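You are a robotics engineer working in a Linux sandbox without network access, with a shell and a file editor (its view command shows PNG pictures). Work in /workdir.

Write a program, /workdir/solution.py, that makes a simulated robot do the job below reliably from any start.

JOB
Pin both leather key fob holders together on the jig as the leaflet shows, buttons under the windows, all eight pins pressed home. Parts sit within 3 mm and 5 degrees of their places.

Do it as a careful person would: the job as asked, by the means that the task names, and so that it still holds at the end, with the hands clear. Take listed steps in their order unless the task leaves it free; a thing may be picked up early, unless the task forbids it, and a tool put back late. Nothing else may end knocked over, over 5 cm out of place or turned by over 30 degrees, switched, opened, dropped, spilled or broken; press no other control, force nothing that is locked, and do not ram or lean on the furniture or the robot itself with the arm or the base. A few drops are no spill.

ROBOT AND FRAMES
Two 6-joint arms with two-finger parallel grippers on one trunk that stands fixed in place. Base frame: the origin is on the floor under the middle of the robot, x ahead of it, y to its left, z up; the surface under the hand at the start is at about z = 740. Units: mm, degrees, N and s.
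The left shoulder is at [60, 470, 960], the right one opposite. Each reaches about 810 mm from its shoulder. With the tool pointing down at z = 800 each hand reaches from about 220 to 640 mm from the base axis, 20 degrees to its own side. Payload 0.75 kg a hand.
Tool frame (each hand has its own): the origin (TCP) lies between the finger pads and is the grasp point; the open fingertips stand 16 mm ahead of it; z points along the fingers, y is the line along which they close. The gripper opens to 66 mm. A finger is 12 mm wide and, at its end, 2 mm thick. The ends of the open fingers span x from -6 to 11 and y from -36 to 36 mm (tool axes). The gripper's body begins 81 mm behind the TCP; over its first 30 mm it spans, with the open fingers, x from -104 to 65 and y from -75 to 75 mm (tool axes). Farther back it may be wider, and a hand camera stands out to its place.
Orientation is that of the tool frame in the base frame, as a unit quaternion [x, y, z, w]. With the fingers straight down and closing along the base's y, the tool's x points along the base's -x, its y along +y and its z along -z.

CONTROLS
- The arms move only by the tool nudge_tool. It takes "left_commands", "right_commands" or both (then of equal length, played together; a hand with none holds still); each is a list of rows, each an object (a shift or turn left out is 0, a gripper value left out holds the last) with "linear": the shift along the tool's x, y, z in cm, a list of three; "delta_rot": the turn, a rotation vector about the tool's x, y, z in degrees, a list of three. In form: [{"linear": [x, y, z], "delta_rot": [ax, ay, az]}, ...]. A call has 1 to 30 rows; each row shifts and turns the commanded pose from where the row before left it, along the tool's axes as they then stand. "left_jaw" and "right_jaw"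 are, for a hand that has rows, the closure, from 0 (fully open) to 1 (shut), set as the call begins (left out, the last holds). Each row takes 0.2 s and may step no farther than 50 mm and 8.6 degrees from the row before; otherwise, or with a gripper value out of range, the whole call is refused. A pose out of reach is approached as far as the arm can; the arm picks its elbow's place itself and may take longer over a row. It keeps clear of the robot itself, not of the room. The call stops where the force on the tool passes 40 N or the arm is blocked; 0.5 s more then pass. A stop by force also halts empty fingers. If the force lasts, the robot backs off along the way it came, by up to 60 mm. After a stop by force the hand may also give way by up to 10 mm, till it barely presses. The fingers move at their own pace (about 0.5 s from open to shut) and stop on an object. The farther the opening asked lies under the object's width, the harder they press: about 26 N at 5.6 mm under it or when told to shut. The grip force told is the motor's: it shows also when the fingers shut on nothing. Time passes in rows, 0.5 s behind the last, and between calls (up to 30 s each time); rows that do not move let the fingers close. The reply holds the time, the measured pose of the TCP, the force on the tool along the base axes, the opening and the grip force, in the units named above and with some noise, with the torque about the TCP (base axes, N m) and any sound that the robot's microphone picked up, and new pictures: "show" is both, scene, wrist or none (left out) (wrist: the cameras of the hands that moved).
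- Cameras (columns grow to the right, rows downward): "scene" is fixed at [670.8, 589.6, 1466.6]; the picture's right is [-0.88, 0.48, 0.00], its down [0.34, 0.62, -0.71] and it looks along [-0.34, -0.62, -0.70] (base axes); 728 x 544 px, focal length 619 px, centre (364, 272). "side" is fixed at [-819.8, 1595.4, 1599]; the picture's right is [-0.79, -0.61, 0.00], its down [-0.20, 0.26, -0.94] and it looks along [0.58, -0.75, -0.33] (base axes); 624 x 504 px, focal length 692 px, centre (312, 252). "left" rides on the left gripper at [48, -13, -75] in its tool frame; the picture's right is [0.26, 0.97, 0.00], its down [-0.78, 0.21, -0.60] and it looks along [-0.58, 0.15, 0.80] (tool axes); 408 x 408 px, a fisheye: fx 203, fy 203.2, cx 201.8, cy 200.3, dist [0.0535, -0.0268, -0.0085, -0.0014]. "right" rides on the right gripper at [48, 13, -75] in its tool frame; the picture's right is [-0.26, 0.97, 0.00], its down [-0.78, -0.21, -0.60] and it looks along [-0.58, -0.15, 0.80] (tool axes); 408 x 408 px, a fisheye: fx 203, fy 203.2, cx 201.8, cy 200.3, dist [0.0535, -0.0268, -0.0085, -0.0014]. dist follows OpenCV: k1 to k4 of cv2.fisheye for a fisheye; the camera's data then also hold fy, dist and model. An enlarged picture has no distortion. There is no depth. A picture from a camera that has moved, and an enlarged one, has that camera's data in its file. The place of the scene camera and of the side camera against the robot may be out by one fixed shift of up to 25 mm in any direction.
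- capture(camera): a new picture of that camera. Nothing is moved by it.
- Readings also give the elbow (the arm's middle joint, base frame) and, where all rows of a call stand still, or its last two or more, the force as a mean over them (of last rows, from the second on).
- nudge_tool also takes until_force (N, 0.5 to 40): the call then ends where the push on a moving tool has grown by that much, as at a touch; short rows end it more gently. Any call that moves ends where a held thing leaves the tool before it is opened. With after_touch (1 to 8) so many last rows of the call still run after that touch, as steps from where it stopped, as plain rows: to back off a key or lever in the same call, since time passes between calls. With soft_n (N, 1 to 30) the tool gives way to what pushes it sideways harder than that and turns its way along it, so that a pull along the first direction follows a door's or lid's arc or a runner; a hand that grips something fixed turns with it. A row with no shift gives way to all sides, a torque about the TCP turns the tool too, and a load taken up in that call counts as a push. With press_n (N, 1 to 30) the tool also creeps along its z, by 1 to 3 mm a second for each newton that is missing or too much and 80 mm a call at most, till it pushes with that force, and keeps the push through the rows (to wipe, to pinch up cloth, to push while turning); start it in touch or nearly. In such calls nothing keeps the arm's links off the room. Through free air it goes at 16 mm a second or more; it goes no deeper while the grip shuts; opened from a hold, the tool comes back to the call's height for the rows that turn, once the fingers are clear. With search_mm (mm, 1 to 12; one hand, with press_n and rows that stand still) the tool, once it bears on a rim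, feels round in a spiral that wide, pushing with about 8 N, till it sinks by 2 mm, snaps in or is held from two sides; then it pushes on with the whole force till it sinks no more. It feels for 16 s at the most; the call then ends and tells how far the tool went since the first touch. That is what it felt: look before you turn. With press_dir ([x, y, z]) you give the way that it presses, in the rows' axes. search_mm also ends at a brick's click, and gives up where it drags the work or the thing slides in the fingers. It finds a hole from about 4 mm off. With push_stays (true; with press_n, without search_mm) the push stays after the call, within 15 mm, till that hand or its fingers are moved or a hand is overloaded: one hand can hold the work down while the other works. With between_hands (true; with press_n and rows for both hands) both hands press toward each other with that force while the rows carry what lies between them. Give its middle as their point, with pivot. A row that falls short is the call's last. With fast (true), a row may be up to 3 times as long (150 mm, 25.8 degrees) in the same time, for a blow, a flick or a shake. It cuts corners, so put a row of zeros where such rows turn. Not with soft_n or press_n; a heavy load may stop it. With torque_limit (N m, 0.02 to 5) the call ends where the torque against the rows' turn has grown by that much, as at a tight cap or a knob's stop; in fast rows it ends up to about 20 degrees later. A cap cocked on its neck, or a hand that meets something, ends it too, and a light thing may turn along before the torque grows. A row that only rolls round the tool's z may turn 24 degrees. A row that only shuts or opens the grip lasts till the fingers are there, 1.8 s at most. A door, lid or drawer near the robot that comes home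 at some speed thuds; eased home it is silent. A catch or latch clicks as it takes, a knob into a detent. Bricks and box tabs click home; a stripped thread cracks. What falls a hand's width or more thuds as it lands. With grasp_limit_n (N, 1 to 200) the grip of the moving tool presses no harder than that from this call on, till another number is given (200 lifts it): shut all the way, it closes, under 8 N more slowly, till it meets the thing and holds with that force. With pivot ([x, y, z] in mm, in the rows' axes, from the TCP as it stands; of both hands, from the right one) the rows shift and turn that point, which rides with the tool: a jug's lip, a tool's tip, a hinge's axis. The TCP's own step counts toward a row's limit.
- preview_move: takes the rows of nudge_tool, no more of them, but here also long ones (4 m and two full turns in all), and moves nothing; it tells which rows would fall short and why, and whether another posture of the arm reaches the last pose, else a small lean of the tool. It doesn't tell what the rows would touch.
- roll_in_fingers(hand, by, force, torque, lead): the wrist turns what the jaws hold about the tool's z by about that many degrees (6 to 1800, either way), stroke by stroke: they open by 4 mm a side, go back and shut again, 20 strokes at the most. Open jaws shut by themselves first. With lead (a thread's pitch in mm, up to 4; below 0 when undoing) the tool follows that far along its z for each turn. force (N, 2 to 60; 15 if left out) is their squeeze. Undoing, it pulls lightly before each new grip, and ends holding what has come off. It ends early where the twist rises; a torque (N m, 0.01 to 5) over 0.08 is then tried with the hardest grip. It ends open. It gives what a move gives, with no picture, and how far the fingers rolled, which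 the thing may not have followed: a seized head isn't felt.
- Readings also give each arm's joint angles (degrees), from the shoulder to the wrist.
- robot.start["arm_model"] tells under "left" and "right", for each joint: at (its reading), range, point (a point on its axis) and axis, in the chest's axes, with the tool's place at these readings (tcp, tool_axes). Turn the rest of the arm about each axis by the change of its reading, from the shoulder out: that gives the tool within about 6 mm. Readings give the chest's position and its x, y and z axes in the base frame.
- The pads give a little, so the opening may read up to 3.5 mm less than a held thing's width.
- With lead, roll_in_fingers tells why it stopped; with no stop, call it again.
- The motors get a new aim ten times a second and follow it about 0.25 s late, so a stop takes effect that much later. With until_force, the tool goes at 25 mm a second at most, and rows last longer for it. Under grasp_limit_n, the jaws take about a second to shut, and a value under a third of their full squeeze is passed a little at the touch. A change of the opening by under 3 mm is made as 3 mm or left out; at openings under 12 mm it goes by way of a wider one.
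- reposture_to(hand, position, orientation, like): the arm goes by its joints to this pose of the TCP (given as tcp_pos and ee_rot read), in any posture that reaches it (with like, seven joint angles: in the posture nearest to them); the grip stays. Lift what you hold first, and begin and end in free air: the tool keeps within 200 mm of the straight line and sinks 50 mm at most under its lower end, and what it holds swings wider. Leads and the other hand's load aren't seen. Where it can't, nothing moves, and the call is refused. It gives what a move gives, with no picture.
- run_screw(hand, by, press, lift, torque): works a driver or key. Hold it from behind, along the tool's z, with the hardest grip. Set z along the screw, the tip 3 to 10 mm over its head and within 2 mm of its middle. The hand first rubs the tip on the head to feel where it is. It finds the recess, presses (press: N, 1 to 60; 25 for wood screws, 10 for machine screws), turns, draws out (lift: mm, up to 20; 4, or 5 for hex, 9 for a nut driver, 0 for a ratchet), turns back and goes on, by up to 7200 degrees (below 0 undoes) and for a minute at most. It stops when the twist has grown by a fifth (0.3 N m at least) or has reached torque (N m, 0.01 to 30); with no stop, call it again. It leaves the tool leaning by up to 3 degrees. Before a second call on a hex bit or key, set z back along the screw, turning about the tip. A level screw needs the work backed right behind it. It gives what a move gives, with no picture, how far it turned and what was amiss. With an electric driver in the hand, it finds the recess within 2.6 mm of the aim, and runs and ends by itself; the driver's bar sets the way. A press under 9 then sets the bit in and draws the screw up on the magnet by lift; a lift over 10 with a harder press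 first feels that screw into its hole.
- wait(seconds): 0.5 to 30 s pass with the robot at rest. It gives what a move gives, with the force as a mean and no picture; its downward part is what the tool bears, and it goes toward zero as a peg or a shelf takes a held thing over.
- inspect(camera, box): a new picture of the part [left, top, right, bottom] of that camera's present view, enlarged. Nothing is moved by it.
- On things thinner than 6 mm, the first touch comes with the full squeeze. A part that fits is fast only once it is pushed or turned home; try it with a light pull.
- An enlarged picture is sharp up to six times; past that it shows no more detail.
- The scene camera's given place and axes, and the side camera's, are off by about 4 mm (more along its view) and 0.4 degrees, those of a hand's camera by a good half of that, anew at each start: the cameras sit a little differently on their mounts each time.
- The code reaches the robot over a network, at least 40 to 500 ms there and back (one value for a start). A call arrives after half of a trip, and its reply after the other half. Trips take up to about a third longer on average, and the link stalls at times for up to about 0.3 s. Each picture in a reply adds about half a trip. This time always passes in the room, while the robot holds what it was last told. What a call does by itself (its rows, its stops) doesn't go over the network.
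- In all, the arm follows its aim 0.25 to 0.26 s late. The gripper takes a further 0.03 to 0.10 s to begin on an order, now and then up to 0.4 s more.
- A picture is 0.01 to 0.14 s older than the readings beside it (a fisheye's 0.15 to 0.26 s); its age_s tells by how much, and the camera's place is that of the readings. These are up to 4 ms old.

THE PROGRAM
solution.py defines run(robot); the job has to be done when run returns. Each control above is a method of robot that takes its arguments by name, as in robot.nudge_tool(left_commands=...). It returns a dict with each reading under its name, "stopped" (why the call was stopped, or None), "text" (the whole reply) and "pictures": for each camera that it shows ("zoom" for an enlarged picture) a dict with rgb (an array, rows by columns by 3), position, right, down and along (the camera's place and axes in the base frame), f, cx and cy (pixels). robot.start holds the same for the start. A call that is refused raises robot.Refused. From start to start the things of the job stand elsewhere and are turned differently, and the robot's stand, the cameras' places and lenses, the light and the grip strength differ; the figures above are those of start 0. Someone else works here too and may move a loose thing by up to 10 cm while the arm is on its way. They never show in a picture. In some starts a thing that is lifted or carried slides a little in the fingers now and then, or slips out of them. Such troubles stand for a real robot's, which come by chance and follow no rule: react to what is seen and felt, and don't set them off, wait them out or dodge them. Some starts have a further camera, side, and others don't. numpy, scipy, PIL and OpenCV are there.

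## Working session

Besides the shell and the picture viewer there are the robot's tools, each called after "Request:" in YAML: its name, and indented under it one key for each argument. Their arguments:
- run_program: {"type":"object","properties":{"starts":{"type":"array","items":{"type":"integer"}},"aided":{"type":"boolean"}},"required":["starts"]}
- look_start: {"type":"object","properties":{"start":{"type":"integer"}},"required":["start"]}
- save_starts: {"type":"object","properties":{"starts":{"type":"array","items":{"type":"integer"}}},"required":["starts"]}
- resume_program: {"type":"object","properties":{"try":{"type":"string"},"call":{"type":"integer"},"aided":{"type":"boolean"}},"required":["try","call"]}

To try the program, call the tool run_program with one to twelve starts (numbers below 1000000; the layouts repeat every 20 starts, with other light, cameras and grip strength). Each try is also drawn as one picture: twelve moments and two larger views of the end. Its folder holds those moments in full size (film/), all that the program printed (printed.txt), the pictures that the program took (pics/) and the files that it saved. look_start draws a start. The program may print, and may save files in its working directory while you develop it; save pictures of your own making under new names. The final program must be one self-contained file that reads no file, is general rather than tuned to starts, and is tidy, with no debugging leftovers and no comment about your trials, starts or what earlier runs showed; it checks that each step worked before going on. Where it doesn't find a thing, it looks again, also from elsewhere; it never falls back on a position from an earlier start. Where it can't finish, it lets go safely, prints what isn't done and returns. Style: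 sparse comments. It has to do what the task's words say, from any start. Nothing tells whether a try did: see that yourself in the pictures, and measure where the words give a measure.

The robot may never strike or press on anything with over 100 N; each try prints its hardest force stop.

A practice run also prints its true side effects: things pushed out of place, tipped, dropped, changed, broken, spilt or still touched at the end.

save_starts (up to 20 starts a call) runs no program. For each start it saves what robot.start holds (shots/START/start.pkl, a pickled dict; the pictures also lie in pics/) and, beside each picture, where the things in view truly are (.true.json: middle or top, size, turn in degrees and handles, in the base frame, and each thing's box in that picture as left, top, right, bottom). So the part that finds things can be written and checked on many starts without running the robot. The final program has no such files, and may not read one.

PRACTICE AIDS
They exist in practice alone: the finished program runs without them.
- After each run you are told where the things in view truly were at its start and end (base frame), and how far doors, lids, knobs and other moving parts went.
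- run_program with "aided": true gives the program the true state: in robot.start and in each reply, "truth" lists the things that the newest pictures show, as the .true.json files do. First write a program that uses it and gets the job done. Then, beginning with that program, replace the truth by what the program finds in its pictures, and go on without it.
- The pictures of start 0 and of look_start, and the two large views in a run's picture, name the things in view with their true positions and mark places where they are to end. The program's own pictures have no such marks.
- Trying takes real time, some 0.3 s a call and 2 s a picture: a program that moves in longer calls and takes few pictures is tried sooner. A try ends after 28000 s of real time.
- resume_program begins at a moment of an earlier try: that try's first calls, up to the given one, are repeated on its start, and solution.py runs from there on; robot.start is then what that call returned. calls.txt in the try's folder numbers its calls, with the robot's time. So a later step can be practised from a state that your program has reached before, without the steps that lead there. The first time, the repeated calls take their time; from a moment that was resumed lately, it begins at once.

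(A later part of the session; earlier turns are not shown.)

```bash
cd /workdir; wc -l src/*.py dev/*.py dev/*.sh; cat src/a_geom.py src/b_model.py
```

```text
   113 src/a_geom.py
   301 src/b_model.py
   281 src/c_vision.py
   304 src/d_arm.py
   223 src/e_bench.py
   100 src/f_plan.py
   140 src/g_job.py
    57 dev/ba.py
    36 dev/base.py
    18 dev/cam.py
    10 dev/dbg.py
    25 dev/e_flat.py
    10 dev/e_id.py
    34 dev/e_move.py
    15 dev/e_move2.py
    17 dev/e_move3.py
     8 dev/e_survey.py
    62 dev/fitfinger.py
    37 dev/fitpin.py
    38 dev/fitrem.py
   124 dev/hooks.py
    28 dev/kin.py
    97 dev/lib0.py
    11 dev/mont.py
    11 dev/plot.py
    11 dev/scene0.py
    27 dev/state.py
     3 dev/mk.sh
     7 dev/res.sh
     3 dev/x.sh
  2151 total
"""Pins two leather key fob holders together on their jig.

Millimetres and degrees throughout. The arms' readings are only a first guess: every grasp and
every placing is steered by fitting a 3D model of the kit to the hand cameras' pictures.
"""
import functools
import math

import cv2
import numpy as np
from scipy.spatial import ConvexHull
from scipy.spatial.transform import Rotation

UP = np.array([0.0, 0.0, 1.0])


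# ---------------------------------------------------------------- geometry

def unit(v):
    v = np.asarray(v, float)
    return v / (np.linalg.norm(v, axis=-1, keepdims=True) + 1e-12)


def turn(v):
    return cv2.Rodrigues(np.radians(np.asarray(v, float)))[0]


def turn_of(R):
    return np.degrees(Rotation.from_matrix(R).as_rotvec())


def rot_y(a):
    c, s = math.cos(math.radians(a)), math.sin(math.radians(a))
    return np.array([[c, 0, s], [0, 1, 0], [-s, 0, c]])


def rot_z(a):
    c, s = math.cos(math.radians(a)), math.sin(math.radians(a))
    return np.array([[c, -s, 0], [s, c, 0], [0, 0, 1]])


def pose(p=(0, 0, 0), R=np.eye(3)):
    M = np.zeros(np.broadcast_shapes(np.shape(p)[:-1], np.shape(R)[:-2]) + (4, 4))
    M[..., :3, :3], M[..., :3, 3], M[..., 3, 3] = R, p, 1
    return M


def inv(M):
    return pose(-M[:3, :3].T @ M[:3, 3], M[:3, :3].T)


def apply(M, X):
    return np.asarray(X, float) @ M[:3, :3].T + M[:3, 3]


def shifted(M, d):
    return pose(M[..., :3, 3] + d, M[..., :3, :3])


def twist(x, centre):
    """The motion that turns by x[3:] about centre and shifts by x[:3]."""
    R = turn(x[3:])
    return pose(centre + x[:3] - R @ centre, R)


def gap_between(A, B):
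    """Shift and turn that lead from pose A to pose B, in base axes."""
    return np.r_[B[:3, 3] - A[:3, 3], turn_of(B[:3, :3] @ A[:3, :3].T)]


def yaw_of(M):
    return math.degrees(math.atan2(M[1, 0], M[0, 0]))


def lean_of(M):
    return math.degrees(math.acos(np.clip(M[2, 2], -1, 1)))


def wrap(a):
    return (a + 180) % 360 - 180


def frame_along(z):
    z = unit(z)
    x = unit(np.cross(UP, z)) if abs(z[2]) < 0.99 else unit(np.cross([0, 1, 0], z))
    return np.column_stack([x, np.cross(z, x), z])


def outline(a, b, r, z, centre=(0, 0), n=6):
    """A rounded rectangle of half sizes a and b, anticlockwise."""
    pts = []
    for k, (sx, sy) in enumerate(((1, 1), (-1, 1), (-1, -1), (1, -1))):
        for t in (np.linspace(0, 90, n + 1) if r > 0 else [45]):
            t = math.radians(t + 90 * k)
            pts.append([centre[0] + sx * (a - r) + r * math.cos(t), centre[1] + sy * (b - r) + r * math.sin(t), z])
    pts = np.array(pts)
    return pts[np.linalg.norm(pts - np.roll(pts, 1, 0), axis=1) > 1e-6]


def ring(r, z, centre=(0, 0), n=24):
    t = np.arange(n) * 2 * np.pi / n
    return np.column_stack([centre[0] + r * np.cos(t), centre[1] + r * np.sin(t), np.full(n, float(z))])


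def along_loop(loop, step):
    """Evenly spaced points on a closed line, and its direction at each."""
    seg = np.roll(loop, -1, 0) - loop
    length = np.linalg.norm(seg, axis=1)
    ends = np.r_[0, np.cumsum(length)]
    n = max(8, int(round(ends[-1] / step)))
    s = (np.arange(n) + 0.5) * ends[-1] / n
    i = np.searchsorted(ends, s) - 1
    return loop[i] + seg[i] * ((s - ends[i]) / length[i])[:, None], unit(seg[i])


# ---------------------------------------------------------------- the kit's shapes

# Colours as a share of the board's.
COLOURS = {
    "board": (1, 1, 1), "table": (.5, .6, .52), "wood": (.78, .6, .42), "ply": (.7, .55, .35),
    "nest": (.7, .72, .77), "label": (.33, .4, .55), "tan": (1, .76, .49), "green": (.28, .41, .31),
    "brown": (.6, .42, .33), "rack": (.97, .72, .48), "black": (.2, .2, .2), "blue": (.26, .33, .5),
    "red": (1.15, .4, .3), "white": (1.25, 1.25, 1.25), "brass": (.8, .6, .24), "steel": (.85, .85, .85),
    "finger": (.15, .15, .15), "paper": (1.35, 1.3, 1.2)}
LOG_COLOUR = {name: np.log(c) for name, c in COLOURS.items()}

TABLE_Z, BOARD_Z, NEST_Z, NEST_Y = 740.0, 752.0, 784.0, 56.0
BOARD_X, BOARD_Y = (-165.0, 115.0), 380.0
HOLES = [(x, y) for x in (36.5, -36.5) for y in (21.5, -21.5)]
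FLANGE, WELT = 2.5, 5.0
LAYERS = {"plain shell": 1.2, "remote": 6.8, "welt": 3.4, "window shell": 8.7}
LEATHER = {1: "tan", -1: "green"}
REMOTE = {1: "black", -1: "blue"}
PIN_RADIUS, PIN_TOP, PIN_COLLAR, PIN_TIP = 6.1, 6.5, -16.0, -34.5
PAD = np.array([3.5, 0.0, 16.0])  # middle of the fingertips' ends, in tool axes


def planes_of(points):
    eq = ConvexHull(points).equations
    eq = eq[np.unique(np.round(eq, 3) + 0.0, axis=0, return_index=True)[1]]
    return eq[:, :3], -eq[:, 3]


def prism(a, b, r, z0, z1, centre=(0, 0)):
    return np.vstack([outline(a, b, r, z0, centre, 3), outline(a, b, r, z1, centre, 3)])


class Solid:
    """A convex piece, perhaps with a convex pocket. A smooth one is seen by its silhouette."""

    def __init__(self, points, colour, pocket=None, smooth=False):
        self.points, self.colour, self.smooth = np.array(points, float), colour, smooth
        self.normals, self.offsets = planes_of(self.points)
        self.pocket = None if pocket is None else planes_of(pocket)
        self.centre = (self.points.min(0) + self.points.max(0)) / 2
        self.radius = np.linalg.norm(self.points - self.centre, axis=1).max()

    def hit(self, origin, rays):
        """Distance along each ray to this solid (inf for a miss) and the normal there."""
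        near, far, face, _ = clip_rays(self.normals, self.offsets, origin, rays)
        normal = self.normals[face]
        if self.pocket is not None:
            p_near, p_far, _, p_face = clip_rays(*self.pocket, origin, rays)
            inside = (p_near < near) & (p_far > near)
            near = np.where(inside, p_far, near)
            normal = np.where(inside[:, None], -self.pocket[0][p_face], normal)
        return np.where((near < far) & (near > 0), near, np.inf), normal


def clip_rays(normals, offsets, origin, rays):
    slope = rays @ normals.T
    slope[np.abs(slope) < 1e-9] = 1e-9
    t = (offsets - normals @ origin) / slope
    entering, leaving = np.where(slope < 0, t, -np.inf), np.where(slope > 0, t, np.inf)
    i, j, rows = entering.argmax(1), leaving.argmin(1), np.arange(len(rays))
    return entering[rows, i], leaving[rows, j], i, j


class Shape:
    """Solids, and the lines on them that show as edges. A line with an ink encloses a flat mark.

    The bulk, where given, is what the hands keep off in place of the solids.
    """

    def __init__(self):
        self.solids, self.lines, self.bulk = [], [], None

    def add(self, solid):
        self.solids.append(solid)
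        return self

    def line(self, loop, ink=None, step=1.0):
        points, directions = along_loop(loop, step)
        self.lines.append((points, directions, ink, np.linalg.norm(np.ptp(loop, axis=0))))
        return self

    def block(self, a, b, r, z0, z1, colour, centre=(0, 0), pocket=None, foot=True, step=1.0):
        cut = None if pocket is None else prism(*pocket[:3], pocket[3], z1 + 1, centre)
        self.add(Solid(prism(a, b, r, z0, z1, centre), colour, cut))
        self.line(outline(a, b, r, z1, centre), step=step)
        if foot:
            self.line(outline(a, b, r, z0, centre), step=step)
        if pocket is not None:
            self.line(outline(*pocket[:3], z1, centre), step=step)
        return self

    def holes(self, places, z, colour, r=1.6):
        for place in places:
            self.line(ring(r, z, place), LOG_COLOUR[colour] - 0.8, 0.5)
        return self


def platform_shape():
    return Shape().add(Solid(box((-300, 205), (-620, 620), (TABLE_Z, 845)), "finger"))


def board_shape():
    middle, half = sum(BOARD_X) / 2, (BOARD_X[1] - BOARD_X[0]) / 2
    s = Shape().add(Solid(prism(700, 900, 0, TABLE_Z - 20, TABLE_Z), "table"))
    s.block(half, BOARD_Y, 0, BOARD_Z - 0.3, BOARD_Z, "board", (middle, 0), foot=False, step=3)
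    return s.add(Solid(prism(half, BOARD_Y, 0, TABLE_Z, BOARD_Z - 0.3, (middle, 0)), "ply"))


def rack_shape():
    s = Shape().block(12, 74, 0, 0, 21.2, "rack", foot=False, step=2)
    return s.holes([(0, y) for y in (-57, -19, 19, 57)], 21.2, "rack", 1.7)


def rests_shape():
    """The blocks that the leather parts lie on at first."""
    s = Shape()
    for k in (1, -1):
        s.block(20, 12, 0, BOARD_Z, 759, "rack", (35, 155.3 * k), foot=False, step=2)
        for x, y in ((-1.5, 243.3), (71.5, 243.3), (-1.5, 331.3), (71.5, 331.3)):
            s.block(4, 14.7, 0, BOARD_Z, 759, "rack", (x, y * k), foot=False, step=2)
    return s


def jig_shape():
    """Its origin lies between the nests, level with their tops."""
    s = Shape().block(60, 100, 0, -31, -27.5, "black", (-6, 0), step=2)
    s.add(Solid(np.vstack([prism(58.6, 98.6, 0, -27.5, -16, (-6, 0)), outline(57, 97, 0, -14.2, (-6, 0))]),
                "wood", smooth=True))
    s.line(outline(5.2, 18.4, 0, -13.7, (-56, 0)), LOG_COLOUR["label"])
    for y in (NEST_Y, -NEST_Y):
        s.block(44, 29, 10, -14, 0, "nest", (0, y), (32.8, 21.3, 8, -6.5))
        s.holes([(hx, y + hy) for hx, hy in HOLES], 0, "nest", 1.5)
    return s


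def plain_shape(colour):
    s = Shape().block(44, 29, 10, 0, FLANGE, colour, pocket=(29.7, 18.2, 7, -3.3))
    boss = np.vstack([prism(32.25, 20.75, 8, -4.5, 0), outline(30.75, 19.25, 7, -6, n=3)])
    s.add(Solid(boss, colour, prism(29.7, 18.2, 7, -3.3, 1)))
    return s.holes(HOLES, FLANGE, colour)


def welt_shape():
    s = Shape().block(44, 29, 10, 0, WELT, "brown", pocket=(29.7, 18.2, 7, -1))
    s.block(8, 7, 3, 0, WELT, "brown", (-48, 0)).holes(HOLES, WELT, "brown")
    s.bulk = [solid.points for solid in s.solids] + [ring(13, WELT, (-64, 0))]
    return s


def window_shape(colour):
    s = Shape().block(44, 29, 10, 0, FLANGE, colour).holes(HOLES, FLANGE, colour)
    dome = np.vstack([prism(32.25, 20.75, 8, FLANGE, 10), outline(30.25, 18.75, 7, 12, n=3)])
    s.add(Solid(dome, colour, prism(8.1, 13, 4, 0, 13, (14.8, 0))))
    return s.line(outline(8.1, 13, 4, 11.7, (14.8, 0)))


def remote_shape(colour):
    body = [outline(22.1 + 6.9 * math.cos(t), 10.5 + 6.9 * math.cos(t), 0.7 + 6.9 * math.cos(t),
                    side * (2 + 6.9 * math.sin(t)), n=5)
            for side in (1, -1) for t in np.radians(np.linspace(0, 90, 6))]
    s = Shape().add(Solid(np.vstack(body), colour, smooth=True))
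    for y, ink in ((5.67, "red"), (-5.67, "white")):
        s.line(outline(5.05, 4.6, 2.4, 9.6, (14.6, y)), LOG_COLOUR[ink], 0.7)
    return s


def pin_shape():
    """Its z runs from the tip to the head, its origin is the middle of the head."""
    s = Shape()
    head = [(4.9, PIN_TOP), (5.8, 5.4), (PIN_RADIUS, 4.5), (PIN_RADIUS, -4.8), (5.7, -5.8), (2.8, -7.7)]
    for colour, profile in (("brass", head), ("brass", [(2.75, -7.7), (2.75, -11.9)]),
                            ("brass", [(2.75, -11.9), (3.85, -13.7), (3.85, PIN_COLLAR)]),
                            ("steel", [(1.12, PIN_COLLAR), (1.12, -29.7), (0.12, PIN_TIP)])):
        s.add(Solid(np.vstack([ring(r, z, n=20) for r, z in profile]), colour, smooth=True))
    return s


def leaflet_shape():
    """Its origin is the middle of its lower edge."""
    lean = pose(R=rot_y(30))
    s = Shape().add(Solid(apply(lean, box((0, 2), (-218, 218), (0, 291))), "paper"))
    s.line(apply(lean, [[0, -218, 0], [0, 218, 0], [0, 218, 291], [0, -218, 291]]), step=4)
    s.bulk = [apply(lean, box((-12, 2), (-235, 235), (z, z + 8))) for z in range(0, 310, 8)]
    return s


def box(xs, ys, zs):
    return np.array([[x, y, z] for x in xs for y in ys for z in zs], float)


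def finger_shape(side):
    """In tool axes, for shut jaws; the first solid is the wedge that grips."""
    def section(back):
        return box((PAD[0] + 5 + 0.2 * back, PAD[0] - 5 - 0.35 * back),
                   (side * (0.1 * back - 0.13), side * (1.5 + 0.455 * back)), [PAD[2] - back])
    s = Shape().add(Solid(np.vstack([section(0), section(62)]), "finger", smooth=True))
    knuckle = [[20 + 11.5 * math.cos(t), side * y, -53 + 11.5 * math.sin(t)] for t in np.arange(10) * np.pi / 5
               for y in (7, 34)]
    return s.add(Solid(np.vstack([knuckle, box((-29, 27), (side * 6, side * 34), (-48, -80))]), "finger"))


def palm_shape(side):
    s = Shape().add(Solid(box((-24, 27), (-77, 77), (-78, -104)), "finger"))
    s.add(Solid(box((-35, 35), (-35, 35), (-104, -230)), "finger"))
    s.add(Solid([[x, y, z] for y in (-28, 28) for x, z in ((-107, -96), (-122, -124), (-80, -146), (-20, -130),
                                                           (-20, -100))], "finger"))
    return s.add(Solid(box((27, 64), (-13 * side - 13, -13 * side + 13), (-70, -100)), "finger"))


class Body:
    def __init__(self, kind, shape, place, side=0):
        self.kind, self.shape, self.pose, self.side = kind, shape, place, side

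    def __str__(self):
        return f"{self.shape.solids[0].colour} {self.kind}"

    @property
    def at(self):
        return self.pose[:3, 3]


def corners_of(body, margin=0.0):
    points = np.vstack([solid.points for solid in body.shape.solids])
    return apply(body.pose, box(*zip(points.min(0) - margin, points.max(0) + margin)))


def surface_of(solids, step=1.5):
    points = []
    for solid in solids:
        for corner in solid.points[ConvexHull(solid.points).simplices]:
            n = int(np.ptp(corner, axis=0).max() / step) + 1
            a, b = np.triu_indices(n + 1)
            points.append(np.column_stack([a, b - a, n - b]) / n @ corner)
    return np.vstack(points)


# ---------------------------------------------------------------- keeping clear

MARGINS = np.array([1, 2, 3, 5, 8, 12, 18, 26])


@functools.lru_cache(None)
def rind_of(shape):
    points = surface_of(shape.solids)
    return points[np.unique(np.floor(points / 2.5), axis=0, return_index=True)[1]]


@functools.lru_cache(None)
def skin_of(shape):
    """Points over a part of the hand, closer together near the fingertips, each with its margin's number."""
    points = surface_of(shape.solids)
    level = np.searchsorted(MARGINS, np.minimum(0.4 + 0.06 * np.linalg.norm(points - PAD, axis=1), 8))
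    cells = np.column_stack([np.floor(points / (1.2 + 1.3 * MARGINS[level])[:, None]), level])
    order = np.argsort(-np.linalg.norm(points - points.mean(0), axis=1))
    keep = order[np.unique(cells[order], axis=0, return_index=True)[1]]
    return points[keep], level[keep]


class Terrain:
    """The height of whatever stands at each place, as it is and grown by a range of margins."""
    CORNER, SIZE = np.array([0, -700]), (900, 1400)

    def __init__(self, bodies):
        self.height = np.full(self.SIZE, TABLE_Z, np.float32)
        hulls = [apply(b.pose, points) for b in bodies for points in b.shape.bulk or [s.points for s in b.shape.solids]]
        for hull in sorted(hulls, key=lambda h: h[:, 2].max()):
            edge = cv2.convexHull(np.rint((hull[:, :2] - self.CORNER)[:, ::-1]).astype(np.int32))
            cv2.fillConvexPoly(self.height, edge, float(hull[:, 2].max()))

    def grown(self):
        maps = [self.height]
        for step in np.diff(MARGINS, prepend=0):
            maps.append(cv2.dilate(maps[-1], cv2.getStructuringElement(cv2.MORPH_ELLIPSE, (2 * step + 1,) * 2)))
        return np.array(maps[1:])

    def under(self, points, level=None):
        cell = np.clip(np.rint(points[..., :2] - self.CORNER).astype(int), 0, np.array(self.SIZE) - 1)
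        i, j = cell[..., 0], cell[..., 1]
        return self.height[i, j] if level is None else self.grown[level, i, j]

    def lowered(self, shape, place):
        """The pose moved up or down till the shape rests on something."""
        points = apply(place, rind_of(shape))
        return shifted(place, (self.under(points) - points[:, 2]).max() * UP)

    def clearance(self, arm, T, opening, wider=0, load=()):
        """How far the hand at each pose may sink before it comes within its margins of something."""
        parts = [skin_of(body.shape) for body in arm.fingers + [arm.palm]]
        parts.append((np.reshape(load, (-1, 3)), np.full(len(load), 2)))
        points, level = (np.concatenate(a) for a in zip(*parts))
        spread = np.repeat([f.side / 2 for f in arm.fingers] + [0, 0], [len(part[0]) for part in parts])
        opening, gaps = np.broadcast_to(opening, len(T)), [np.zeros(0)]
        for k in range(0, len(T), 200):
            M = T[k:k + 200]
            X = points @ np.swapaxes(M[:, :3, :3], 1, 2) + M[:, None, :3, 3]
            X += np.outer(opening[k:k + 200], spread)[..., None] * M[:, None, :3, 1]
            gaps.append((X[..., 2] - self.under(X, np.minimum(level + wider, 7)) - 0.6 * MARGINS[level]).min(1))
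        return np.concatenate(gaps)
```

```bash
cd /workdir; cat src/d_arm.py
```

```text
# ---------------------------------------------------------------- the arms

class Trouble(Exception):
    """A step did not work out; it may be tried again."""


def hinge(axis, angles):
    """Turns about the x (0), y (1) or z (2) axis, for any number of angles."""
    c, s = np.cos(np.radians(angles)), np.sin(np.radians(angles))
    i, j = (axis + 1) % 3, (axis + 2) % 3
    R = np.zeros(np.shape(angles) + (3, 3))
    R[..., axis, axis], R[..., i, i], R[..., j, j], R[..., i, j], R[..., j, i] = 1, c, c, -s, s
    return R


class Chain:
    """An arm's kinematics. Its angles are zero with the arm stretched straight up."""

    def __init__(self, start, side):
        model = start["arm_model"][side]
        P = np.array(model["point"]) + start["chest position"]
        upper = P[3] - P[1]
        self.shoulder = P[1]
        self.lengths = [np.linalg.norm(upper), np.linalg.norm(P[5] - P[3]), math.dist(model["tcp"], model["point"][5])]
        sign = math.copysign(1, model["axis"][0][2])
        crank = math.degrees(math.atan2(math.hypot(*upper[:2]), upper[2])) - model["at"][1]
        self.signs, self.zeros = np.array([sign, 1, 1, sign, 1, sign]), np.array([0, crank, -crank, 0, 0, 0])
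        self.low, self.high = (np.delete(model["range"], 2, 0) + self.zeros[:, None]).T
        self.low[2], self.low[4] = 14, 6

    def settle(self, angles, M):
        """The joint angles that agree best with the rounded readings of both the joints and the tool."""
        q = np.delete(angles, 2) * self.signs + self.zeros
        J = self.jacobian(q)
        return q + np.linalg.solve(J.T @ J + 1.2 * np.eye(6), J.T @ gap_between(self.forward(q), M))

    def links(self, q):
        """The tool's pose, and each joint's axis and a point on it."""
        R, p, axes, points = np.eye(3), self.shoulder, [], []
        for k, (axis, length) in enumerate(zip((2, 1, 1, 2, 1, 2), (0, *self.lengths[:2], 0, self.lengths[2], 0))):
            R = R @ hinge(axis, q[..., k])
            axes.append(R[..., axis])
            points.append(p + 0 * R[..., 2])
            p = p + R[..., 2] * length
        return pose(p, R), np.stack(axes, -2), np.stack(points, -2)

    def forward(self, q):
        return self.links(q)[0]

    def jacobian(self, q):
        M, axes, points = self.links(q)
        return np.hstack([np.radians(np.cross(axes, M[:3, 3] - points)), axes]).T

    def levers(self, q):
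        """How the hand's weight loads each joint."""
        M, axes, points = self.links(q)
        weight = M[..., :3, :] @ [-25, 0, -110, 1]
        return np.cross(weight[..., None, :] - points, axes)[..., 2] / [500, 500, 300, 100, 100, 100]

    def inverse(self, M):
        a, b, c = self.lengths
        w = M[..., :3, 3] - M[..., :3, 2] * c - self.shoulder
        d = np.minimum(np.linalg.norm(w, axis=-1), a + b - 1e-6)
        heading = np.degrees(np.arctan2(w[..., 1], w[..., 0]))
        slope = np.degrees(np.arctan2(np.hypot(w[..., 0], w[..., 1]), w[..., 2]))
        upper = slope - np.degrees(np.arccos((a * a + d * d - b * b) / (2 * a * d)))
        fore = slope + np.degrees(np.arccos((b * b + d * d - a * a) / (2 * b * d)))
        W = np.swapaxes(hinge(2, heading) @ hinge(1, fore), -1, -2) @ M[..., :3, :3]
        wrist = [np.arctan2(W[..., 1, 2], W[..., 0, 2]), np.arccos(np.clip(W[..., 2, 2], -1, 1)),
                 np.arctan2(W[..., 2, 1], -W[..., 2, 0])]
        return np.stack([heading, upper, fore - upper, *np.degrees(wrist)], -1)

    def room(self, q):
        """Degrees to the nearest limit, a straight elbow or wrist included."""
        return np.minimum(q - self.low, self.high - q).min(-1)


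class Calibration:
    """Where the tool truly is at given joint readings, learnt from the pictures by a Kalman filter.

    The state: a passing and a lasting offset of each joint, its sag, the shoulder's place, the tool's mount.
    """
    SPREAD = np.r_[0.1, 0.1, 0.1, 0.25, 0.2, 0.25, 1.5, 1.5, 1.5, 2, 2, 2, 0.01, 1.5, 1.5, 1.5, 1.5, 0.5,
                   20, 20, 5, 1.5, 1.5, 1.5, 0.4, 0.4, 0.4]

    def __init__(self, chain):
        self.chain, self.x, self.P = chain, np.zeros(len(self.SPREAD)), np.diag(self.SPREAD ** 2)

    def offsets(self, q):
        return self.x[:6] + self.x[6:12] + self.x[12:18] * self.chain.levers(q)

    def true_pose(self, q):
        M = self.chain.forward(q + self.offsets(q))
        return pose(self.x[18:21]) @ M @ twist(self.x[21:], np.zeros(3))

    def joints_for(self, T):
        true = self.chain.inverse(pose(-self.x[18:21]) @ T @ inv(twist(self.x[21:], np.zeros(3))))
        q = true - self.offsets(true - self.offsets(true))
        q[..., 2] *= true[..., 2] > 8
        return q

    def slopes(self, q):
        J, R = self.chain.jacobian(q + self.offsets(q)), self.true_pose(q)[:3, :3]
        return np.hstack([J, J, J * self.chain.levers(q), np.eye(6, 3), np.kron(np.eye(2), R)])

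    def spread(self, q):
        H = self.slopes(q)
        return np.linalg.cholesky(H @ self.P @ H.T + 1e-6 * np.eye(6))

    def age(self, travel):
        keep = math.exp(-travel / 150)
        self.x[:6] *= keep
        self.P[:6] *= keep
        self.P[:, :6] *= keep
        self.P[:6, :6] += np.diag(self.SPREAD[:6] ** 2) * (1 - keep ** 2)

    def doubt(self, factor):
        self.P[:6, :6] += np.diag((factor * self.SPREAD[:6]) ** 2)

    def learn(self, q, seen, information):
        floor = np.diag([0.1, 0.1, 0.1, 0.04, 0.04, 0.04]) ** 2
        H = self.slopes(q)
        S = H @ self.P @ H.T
        for _ in range(2):
            self.x += self.P @ H.T @ np.linalg.solve(S + 1e-5 * np.eye(6), gap_between(self.true_pose(q), seen))
        noise = np.linalg.inv(information + 1e-6 * np.eye(6)) + floor
        self.P -= self.P @ H.T @ np.linalg.solve(S + noise, H @ self.P)
        self.P = (self.P + self.P.T) / 2


class Friction:
    """Each joint rests a little off its command (sag), and follows it only beyond a dead band (play)."""
    SCATTER = np.array([0.05, 0.07, 0.11, 0.06, 0.06, 0.06])

    def __init__(self):
        self.sag, self.play = np.array([0, 0.5, -0.15, 0, 0.1, 0]), np.array([0.17, 0.88, 0.45, 0.15, 0.16, 0.15])
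        self.P = np.tile(np.diag([3.0, 0.7]) ** 2, (6, 1, 1))

    def response(self, q, command):
        pull = command + self.sag - q
        return pull - 0.95 * np.clip(pull, -self.play, self.play)

    def lag(self, way):
        return self.sag - 0.95 * way * self.play

    def age(self, travel, turned):
        self.P[:, 0, 0] += min(0.002 + 0.03 * travel, 4) + 4 * turned
        self.P[:, 1, 1] += min(0.0005 + 0.002 * travel, 0.05)

    def learn(self, q, command, moved, scatter=1):
        """Corrects the joints that have moved from q, or should have."""
        expected = self.response(q, command)
        way = np.sign(expected + moved)
        telling = np.maximum(way * expected, way * moved) > 0.05 * self.play + 0.7 * self.SCATTER
        H = np.column_stack([np.ones(6), -way]) * telling[:, None]
        PH = np.einsum("jab,jb->ja", self.P, H)
        gain = PH / (np.sum(PH * H, 1) + scatter ** 2)[:, None]
        change = gain * np.clip(moved - expected, -0.8, 0.8)[:, None]
        self.sag, self.play = self.sag + change[:, 0], np.clip(self.play + change[:, 1], 0.05, 1.3)
        self.P -= gain[:, :, None] * PH[:, None]


class Arm:
    """Moves are planned in joint angles and sent as rows, with each joint's friction allowed for."""

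    def __init__(self, robot, side):
        self.robot, self.side, self.sign = robot, side, 1 if side == "left" else -1
        self.chain = Chain(robot.start, side)
        self.calibration = Calibration(self.chain)
        self.friction = Friction()
        self.q = None
        self.note(robot.start)
        self.command = self.chain.inverse(self.read)
        self.lens = View(robot.start["pictures"][side])
        self.camera = inv(self.read) @ self.lens.read
        self.fingers = [Body("finger", finger_shape(k), pose(), k) for k in (1, -1)]
        self.palm = Body("palm", palm_shape(self.sign), pose())
        self.held, self.hold = None, None

    def note(self, reply):
        def get(name):
            return np.array(reply[f"{self.side}_{name}"], float)
        self.reply, self.gap = reply, float(get("finger_gap"))
        self.force = get("mean force" if f"{self.side}_mean force" in reply else "ft_force")
        self.read = pose(get("tcp_pos"), Rotation.from_quat(get("ee_rot")).as_matrix())
        before, self.q = self.q, self.chain.settle(get("joint angles"), self.read)
        if before is not None:
            self.calibration.age(1 + np.abs(self.q - before) @ [8, 8, 6, 3, 3, 1.5])

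    @property
    def pose(self):
        return self.calibration.true_pose(self.q)

    def riders(self):
        """The hand's own parts and what it holds, each put where it now is."""
        T = self.palm.pose = self.pose
        for finger in self.fingers:
            finger.pose = T @ pose([0, finger.side * self.gap / 2, 0])
        if self.held:
            self.held.pose = T @ self.hold
        return self.fingers + [self.palm] + [self.held] * bool(self.held)

    def send(self, waypoints, still=0, opening=None, **options):
        """Commands these joint angles, a row each. Returns why the arm stopped early, or None."""
        rows, M = [], self.chain.forward(self.command)
        for q in waypoints:
            step = inv(M) @ self.chain.forward(q)
            shift, turned = step[:3, 3].round(1), turn_of(step[:3, :3]).round(2)
            rows.append({"linear": (shift / 10).tolist(), "delta_rot": turned.tolist()})
            M = M @ pose(shift, turn(turned))
        command = self.chain.inverse(M)
        self.friction.age(np.abs(command - self.command).sum(), any(any(row["delta_rot"]) for row in rows))
        rows += [{"linear": [0, 0, 0]}] * still
        if opening is not None:
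            options[f"{self.side}_jaw"] = float(np.clip(1 - opening / 66, 0, 1))
        for k in range(0, len(rows), 30):
            self.note(self.robot.nudge_tool(**{f"{self.side}_commands": rows[k:k + 30]}, **options))
            if self.reply["stopped"]:
                self.command = self.q.copy()
                return self.reply["stopped"]
        self.command = command
        return None

    def line(self, a, b, step):
        """Joint angles from a to b, close enough for one row each."""
        for n in range(1 + int(np.abs(b - a).max() / 9), 200):
            points = np.linspace(a, b, n + 1)
            M = self.chain.forward(points)
            turned = Rotation.from_matrix(M[1:, :3, :3] @ np.swapaxes(M[:-1, :3, :3], 1, 2)).magnitude()
            if np.linalg.norm(np.diff(M[:, :3, 3], axis=0), axis=1).max() < step and np.degrees(turned.max()) < 8:
                break
        return list(points[1:])

    def follow(self, path, step=40, free=True, **options):
        """Goes through these joint angles; free says that nothing will be touched."""
        waypoints, q, command = [], self.q, self.command
        for goal in path:
            before, moving = q, np.abs(goal - q) > 0.05
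            lag = np.where(moving, self.friction.lag(np.sign(goal - q)), q - command)
            if np.abs(goal - q).max() > 0.5 and np.abs(q - lag - command).max() > 0.5:
                waypoints += self.line(command, q - lag, 45)
                command = q - lag
            waypoints += self.line(command, goal - lag, step)
            q, command = goal, goal - lag
        stopped = self.send(waypoints, **options)
        if free and not stopped:
            self.friction.learn(before, self.command, self.q - before, 2)
        return stopped

    def straight(self, T):
        """Joint angles along the straight way to a true pose."""
        here = self.pose
        way = gap_between(here, T)
        n = int(max(np.linalg.norm(way[:3]) / 25, np.linalg.norm(way[3:]) / 10)) + 1
        return [self.calibration.joints_for(twist(way * k / n, here[:3, 3]) @ here) for k in range(1, n + 1)]

    def move(self, T, **options):
        return self.follow(self.straight(T), **options)

    def slide(self, shift, step=5, **options):
        """Shifts the command without turning it, which the arm follows more exactly than any turn."""
        M, n = self.chain.forward(self.command), int(np.linalg.norm(shift) / step) + 1
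        return self.send([self.chain.inverse(shifted(M, np.multiply(shift, k / n))) for k in range(1, n + 1)], **options)

    def trim(self, point, goal, free=True):
        """Brings a point given in tool axes to goal by the slide that is expected to miss least.

        The arm's aim scatters, so a joint that is right already is best kept well inside its play.
        """
        T, q = self.pose, self.q
        J = self.chain.jacobian(q + self.calibration.offsets(q))
        at_point = J[:3] + np.radians(np.cross(J[3:].T, T[:3, :3] @ point)).T
        per_shift = np.linalg.inv(self.chain.jacobian(self.command))[:, :3]
        wanted, rng = goal - apply(T, point), np.random.default_rng(0)
        shift, scatter = wanted, 0.5 * np.vstack([box((-1, 1), (-1, 1), (-1, 1)), 1.7 * np.eye(3), -1.7 * np.eye(3)])
        for width in (8, 4, 2, 1, 0.4, 0.15):
            tries = shift + np.vstack([np.zeros(3), width * rng.standard_normal((250, 3))])
            moved = self.friction.response(q, self.command + (tries[:, None] + scatter) @ per_shift.T)
            miss = (moved @ at_point.T - wanted) * [1, 1, 0.35]
            shift = tries[np.argmin(np.sum(miss ** 2, 2).mean(1) + 0.0005 * np.sum((tries - wanted) ** 2, 1))]
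        stopped = self.slide(shift, 2.5, still=1)
        if free and not stopped:
            self.friction.learn(q, self.command, self.q - q)
        return stopped

    def home_in(self, point, goal, tolerance, slack=1.5, free=True, tries=14):
        """Trims till the point is at goal, or up to slack mm over it. Returns whether it got there."""
        for n in range(tries + 1):
            miss = apply(self.pose, point) - goal
            if np.abs(miss[:2]).max() < tolerance and -1.5 < miss[2] < slack:
                return True
            if n < tries and self.trim(point, goal + np.clip(0.35 * miss[2] - 0.5, 0, 20) * UP, free):
                raise Trouble(f"the {self.side} hand met something")
        return False

    def set_jaws(self, opening, **options):
        return self.send([], 4, opening, **options)


def tool_axes(heading, tilt, roll=0.0):
    """Fingers down, leaning toward heading by tilt; with no roll the camera trails on the low side."""
    return hinge(2, heading) @ hinge(1, 180 - np.asarray(tilt, float)) @ hinge(2, roll)
```

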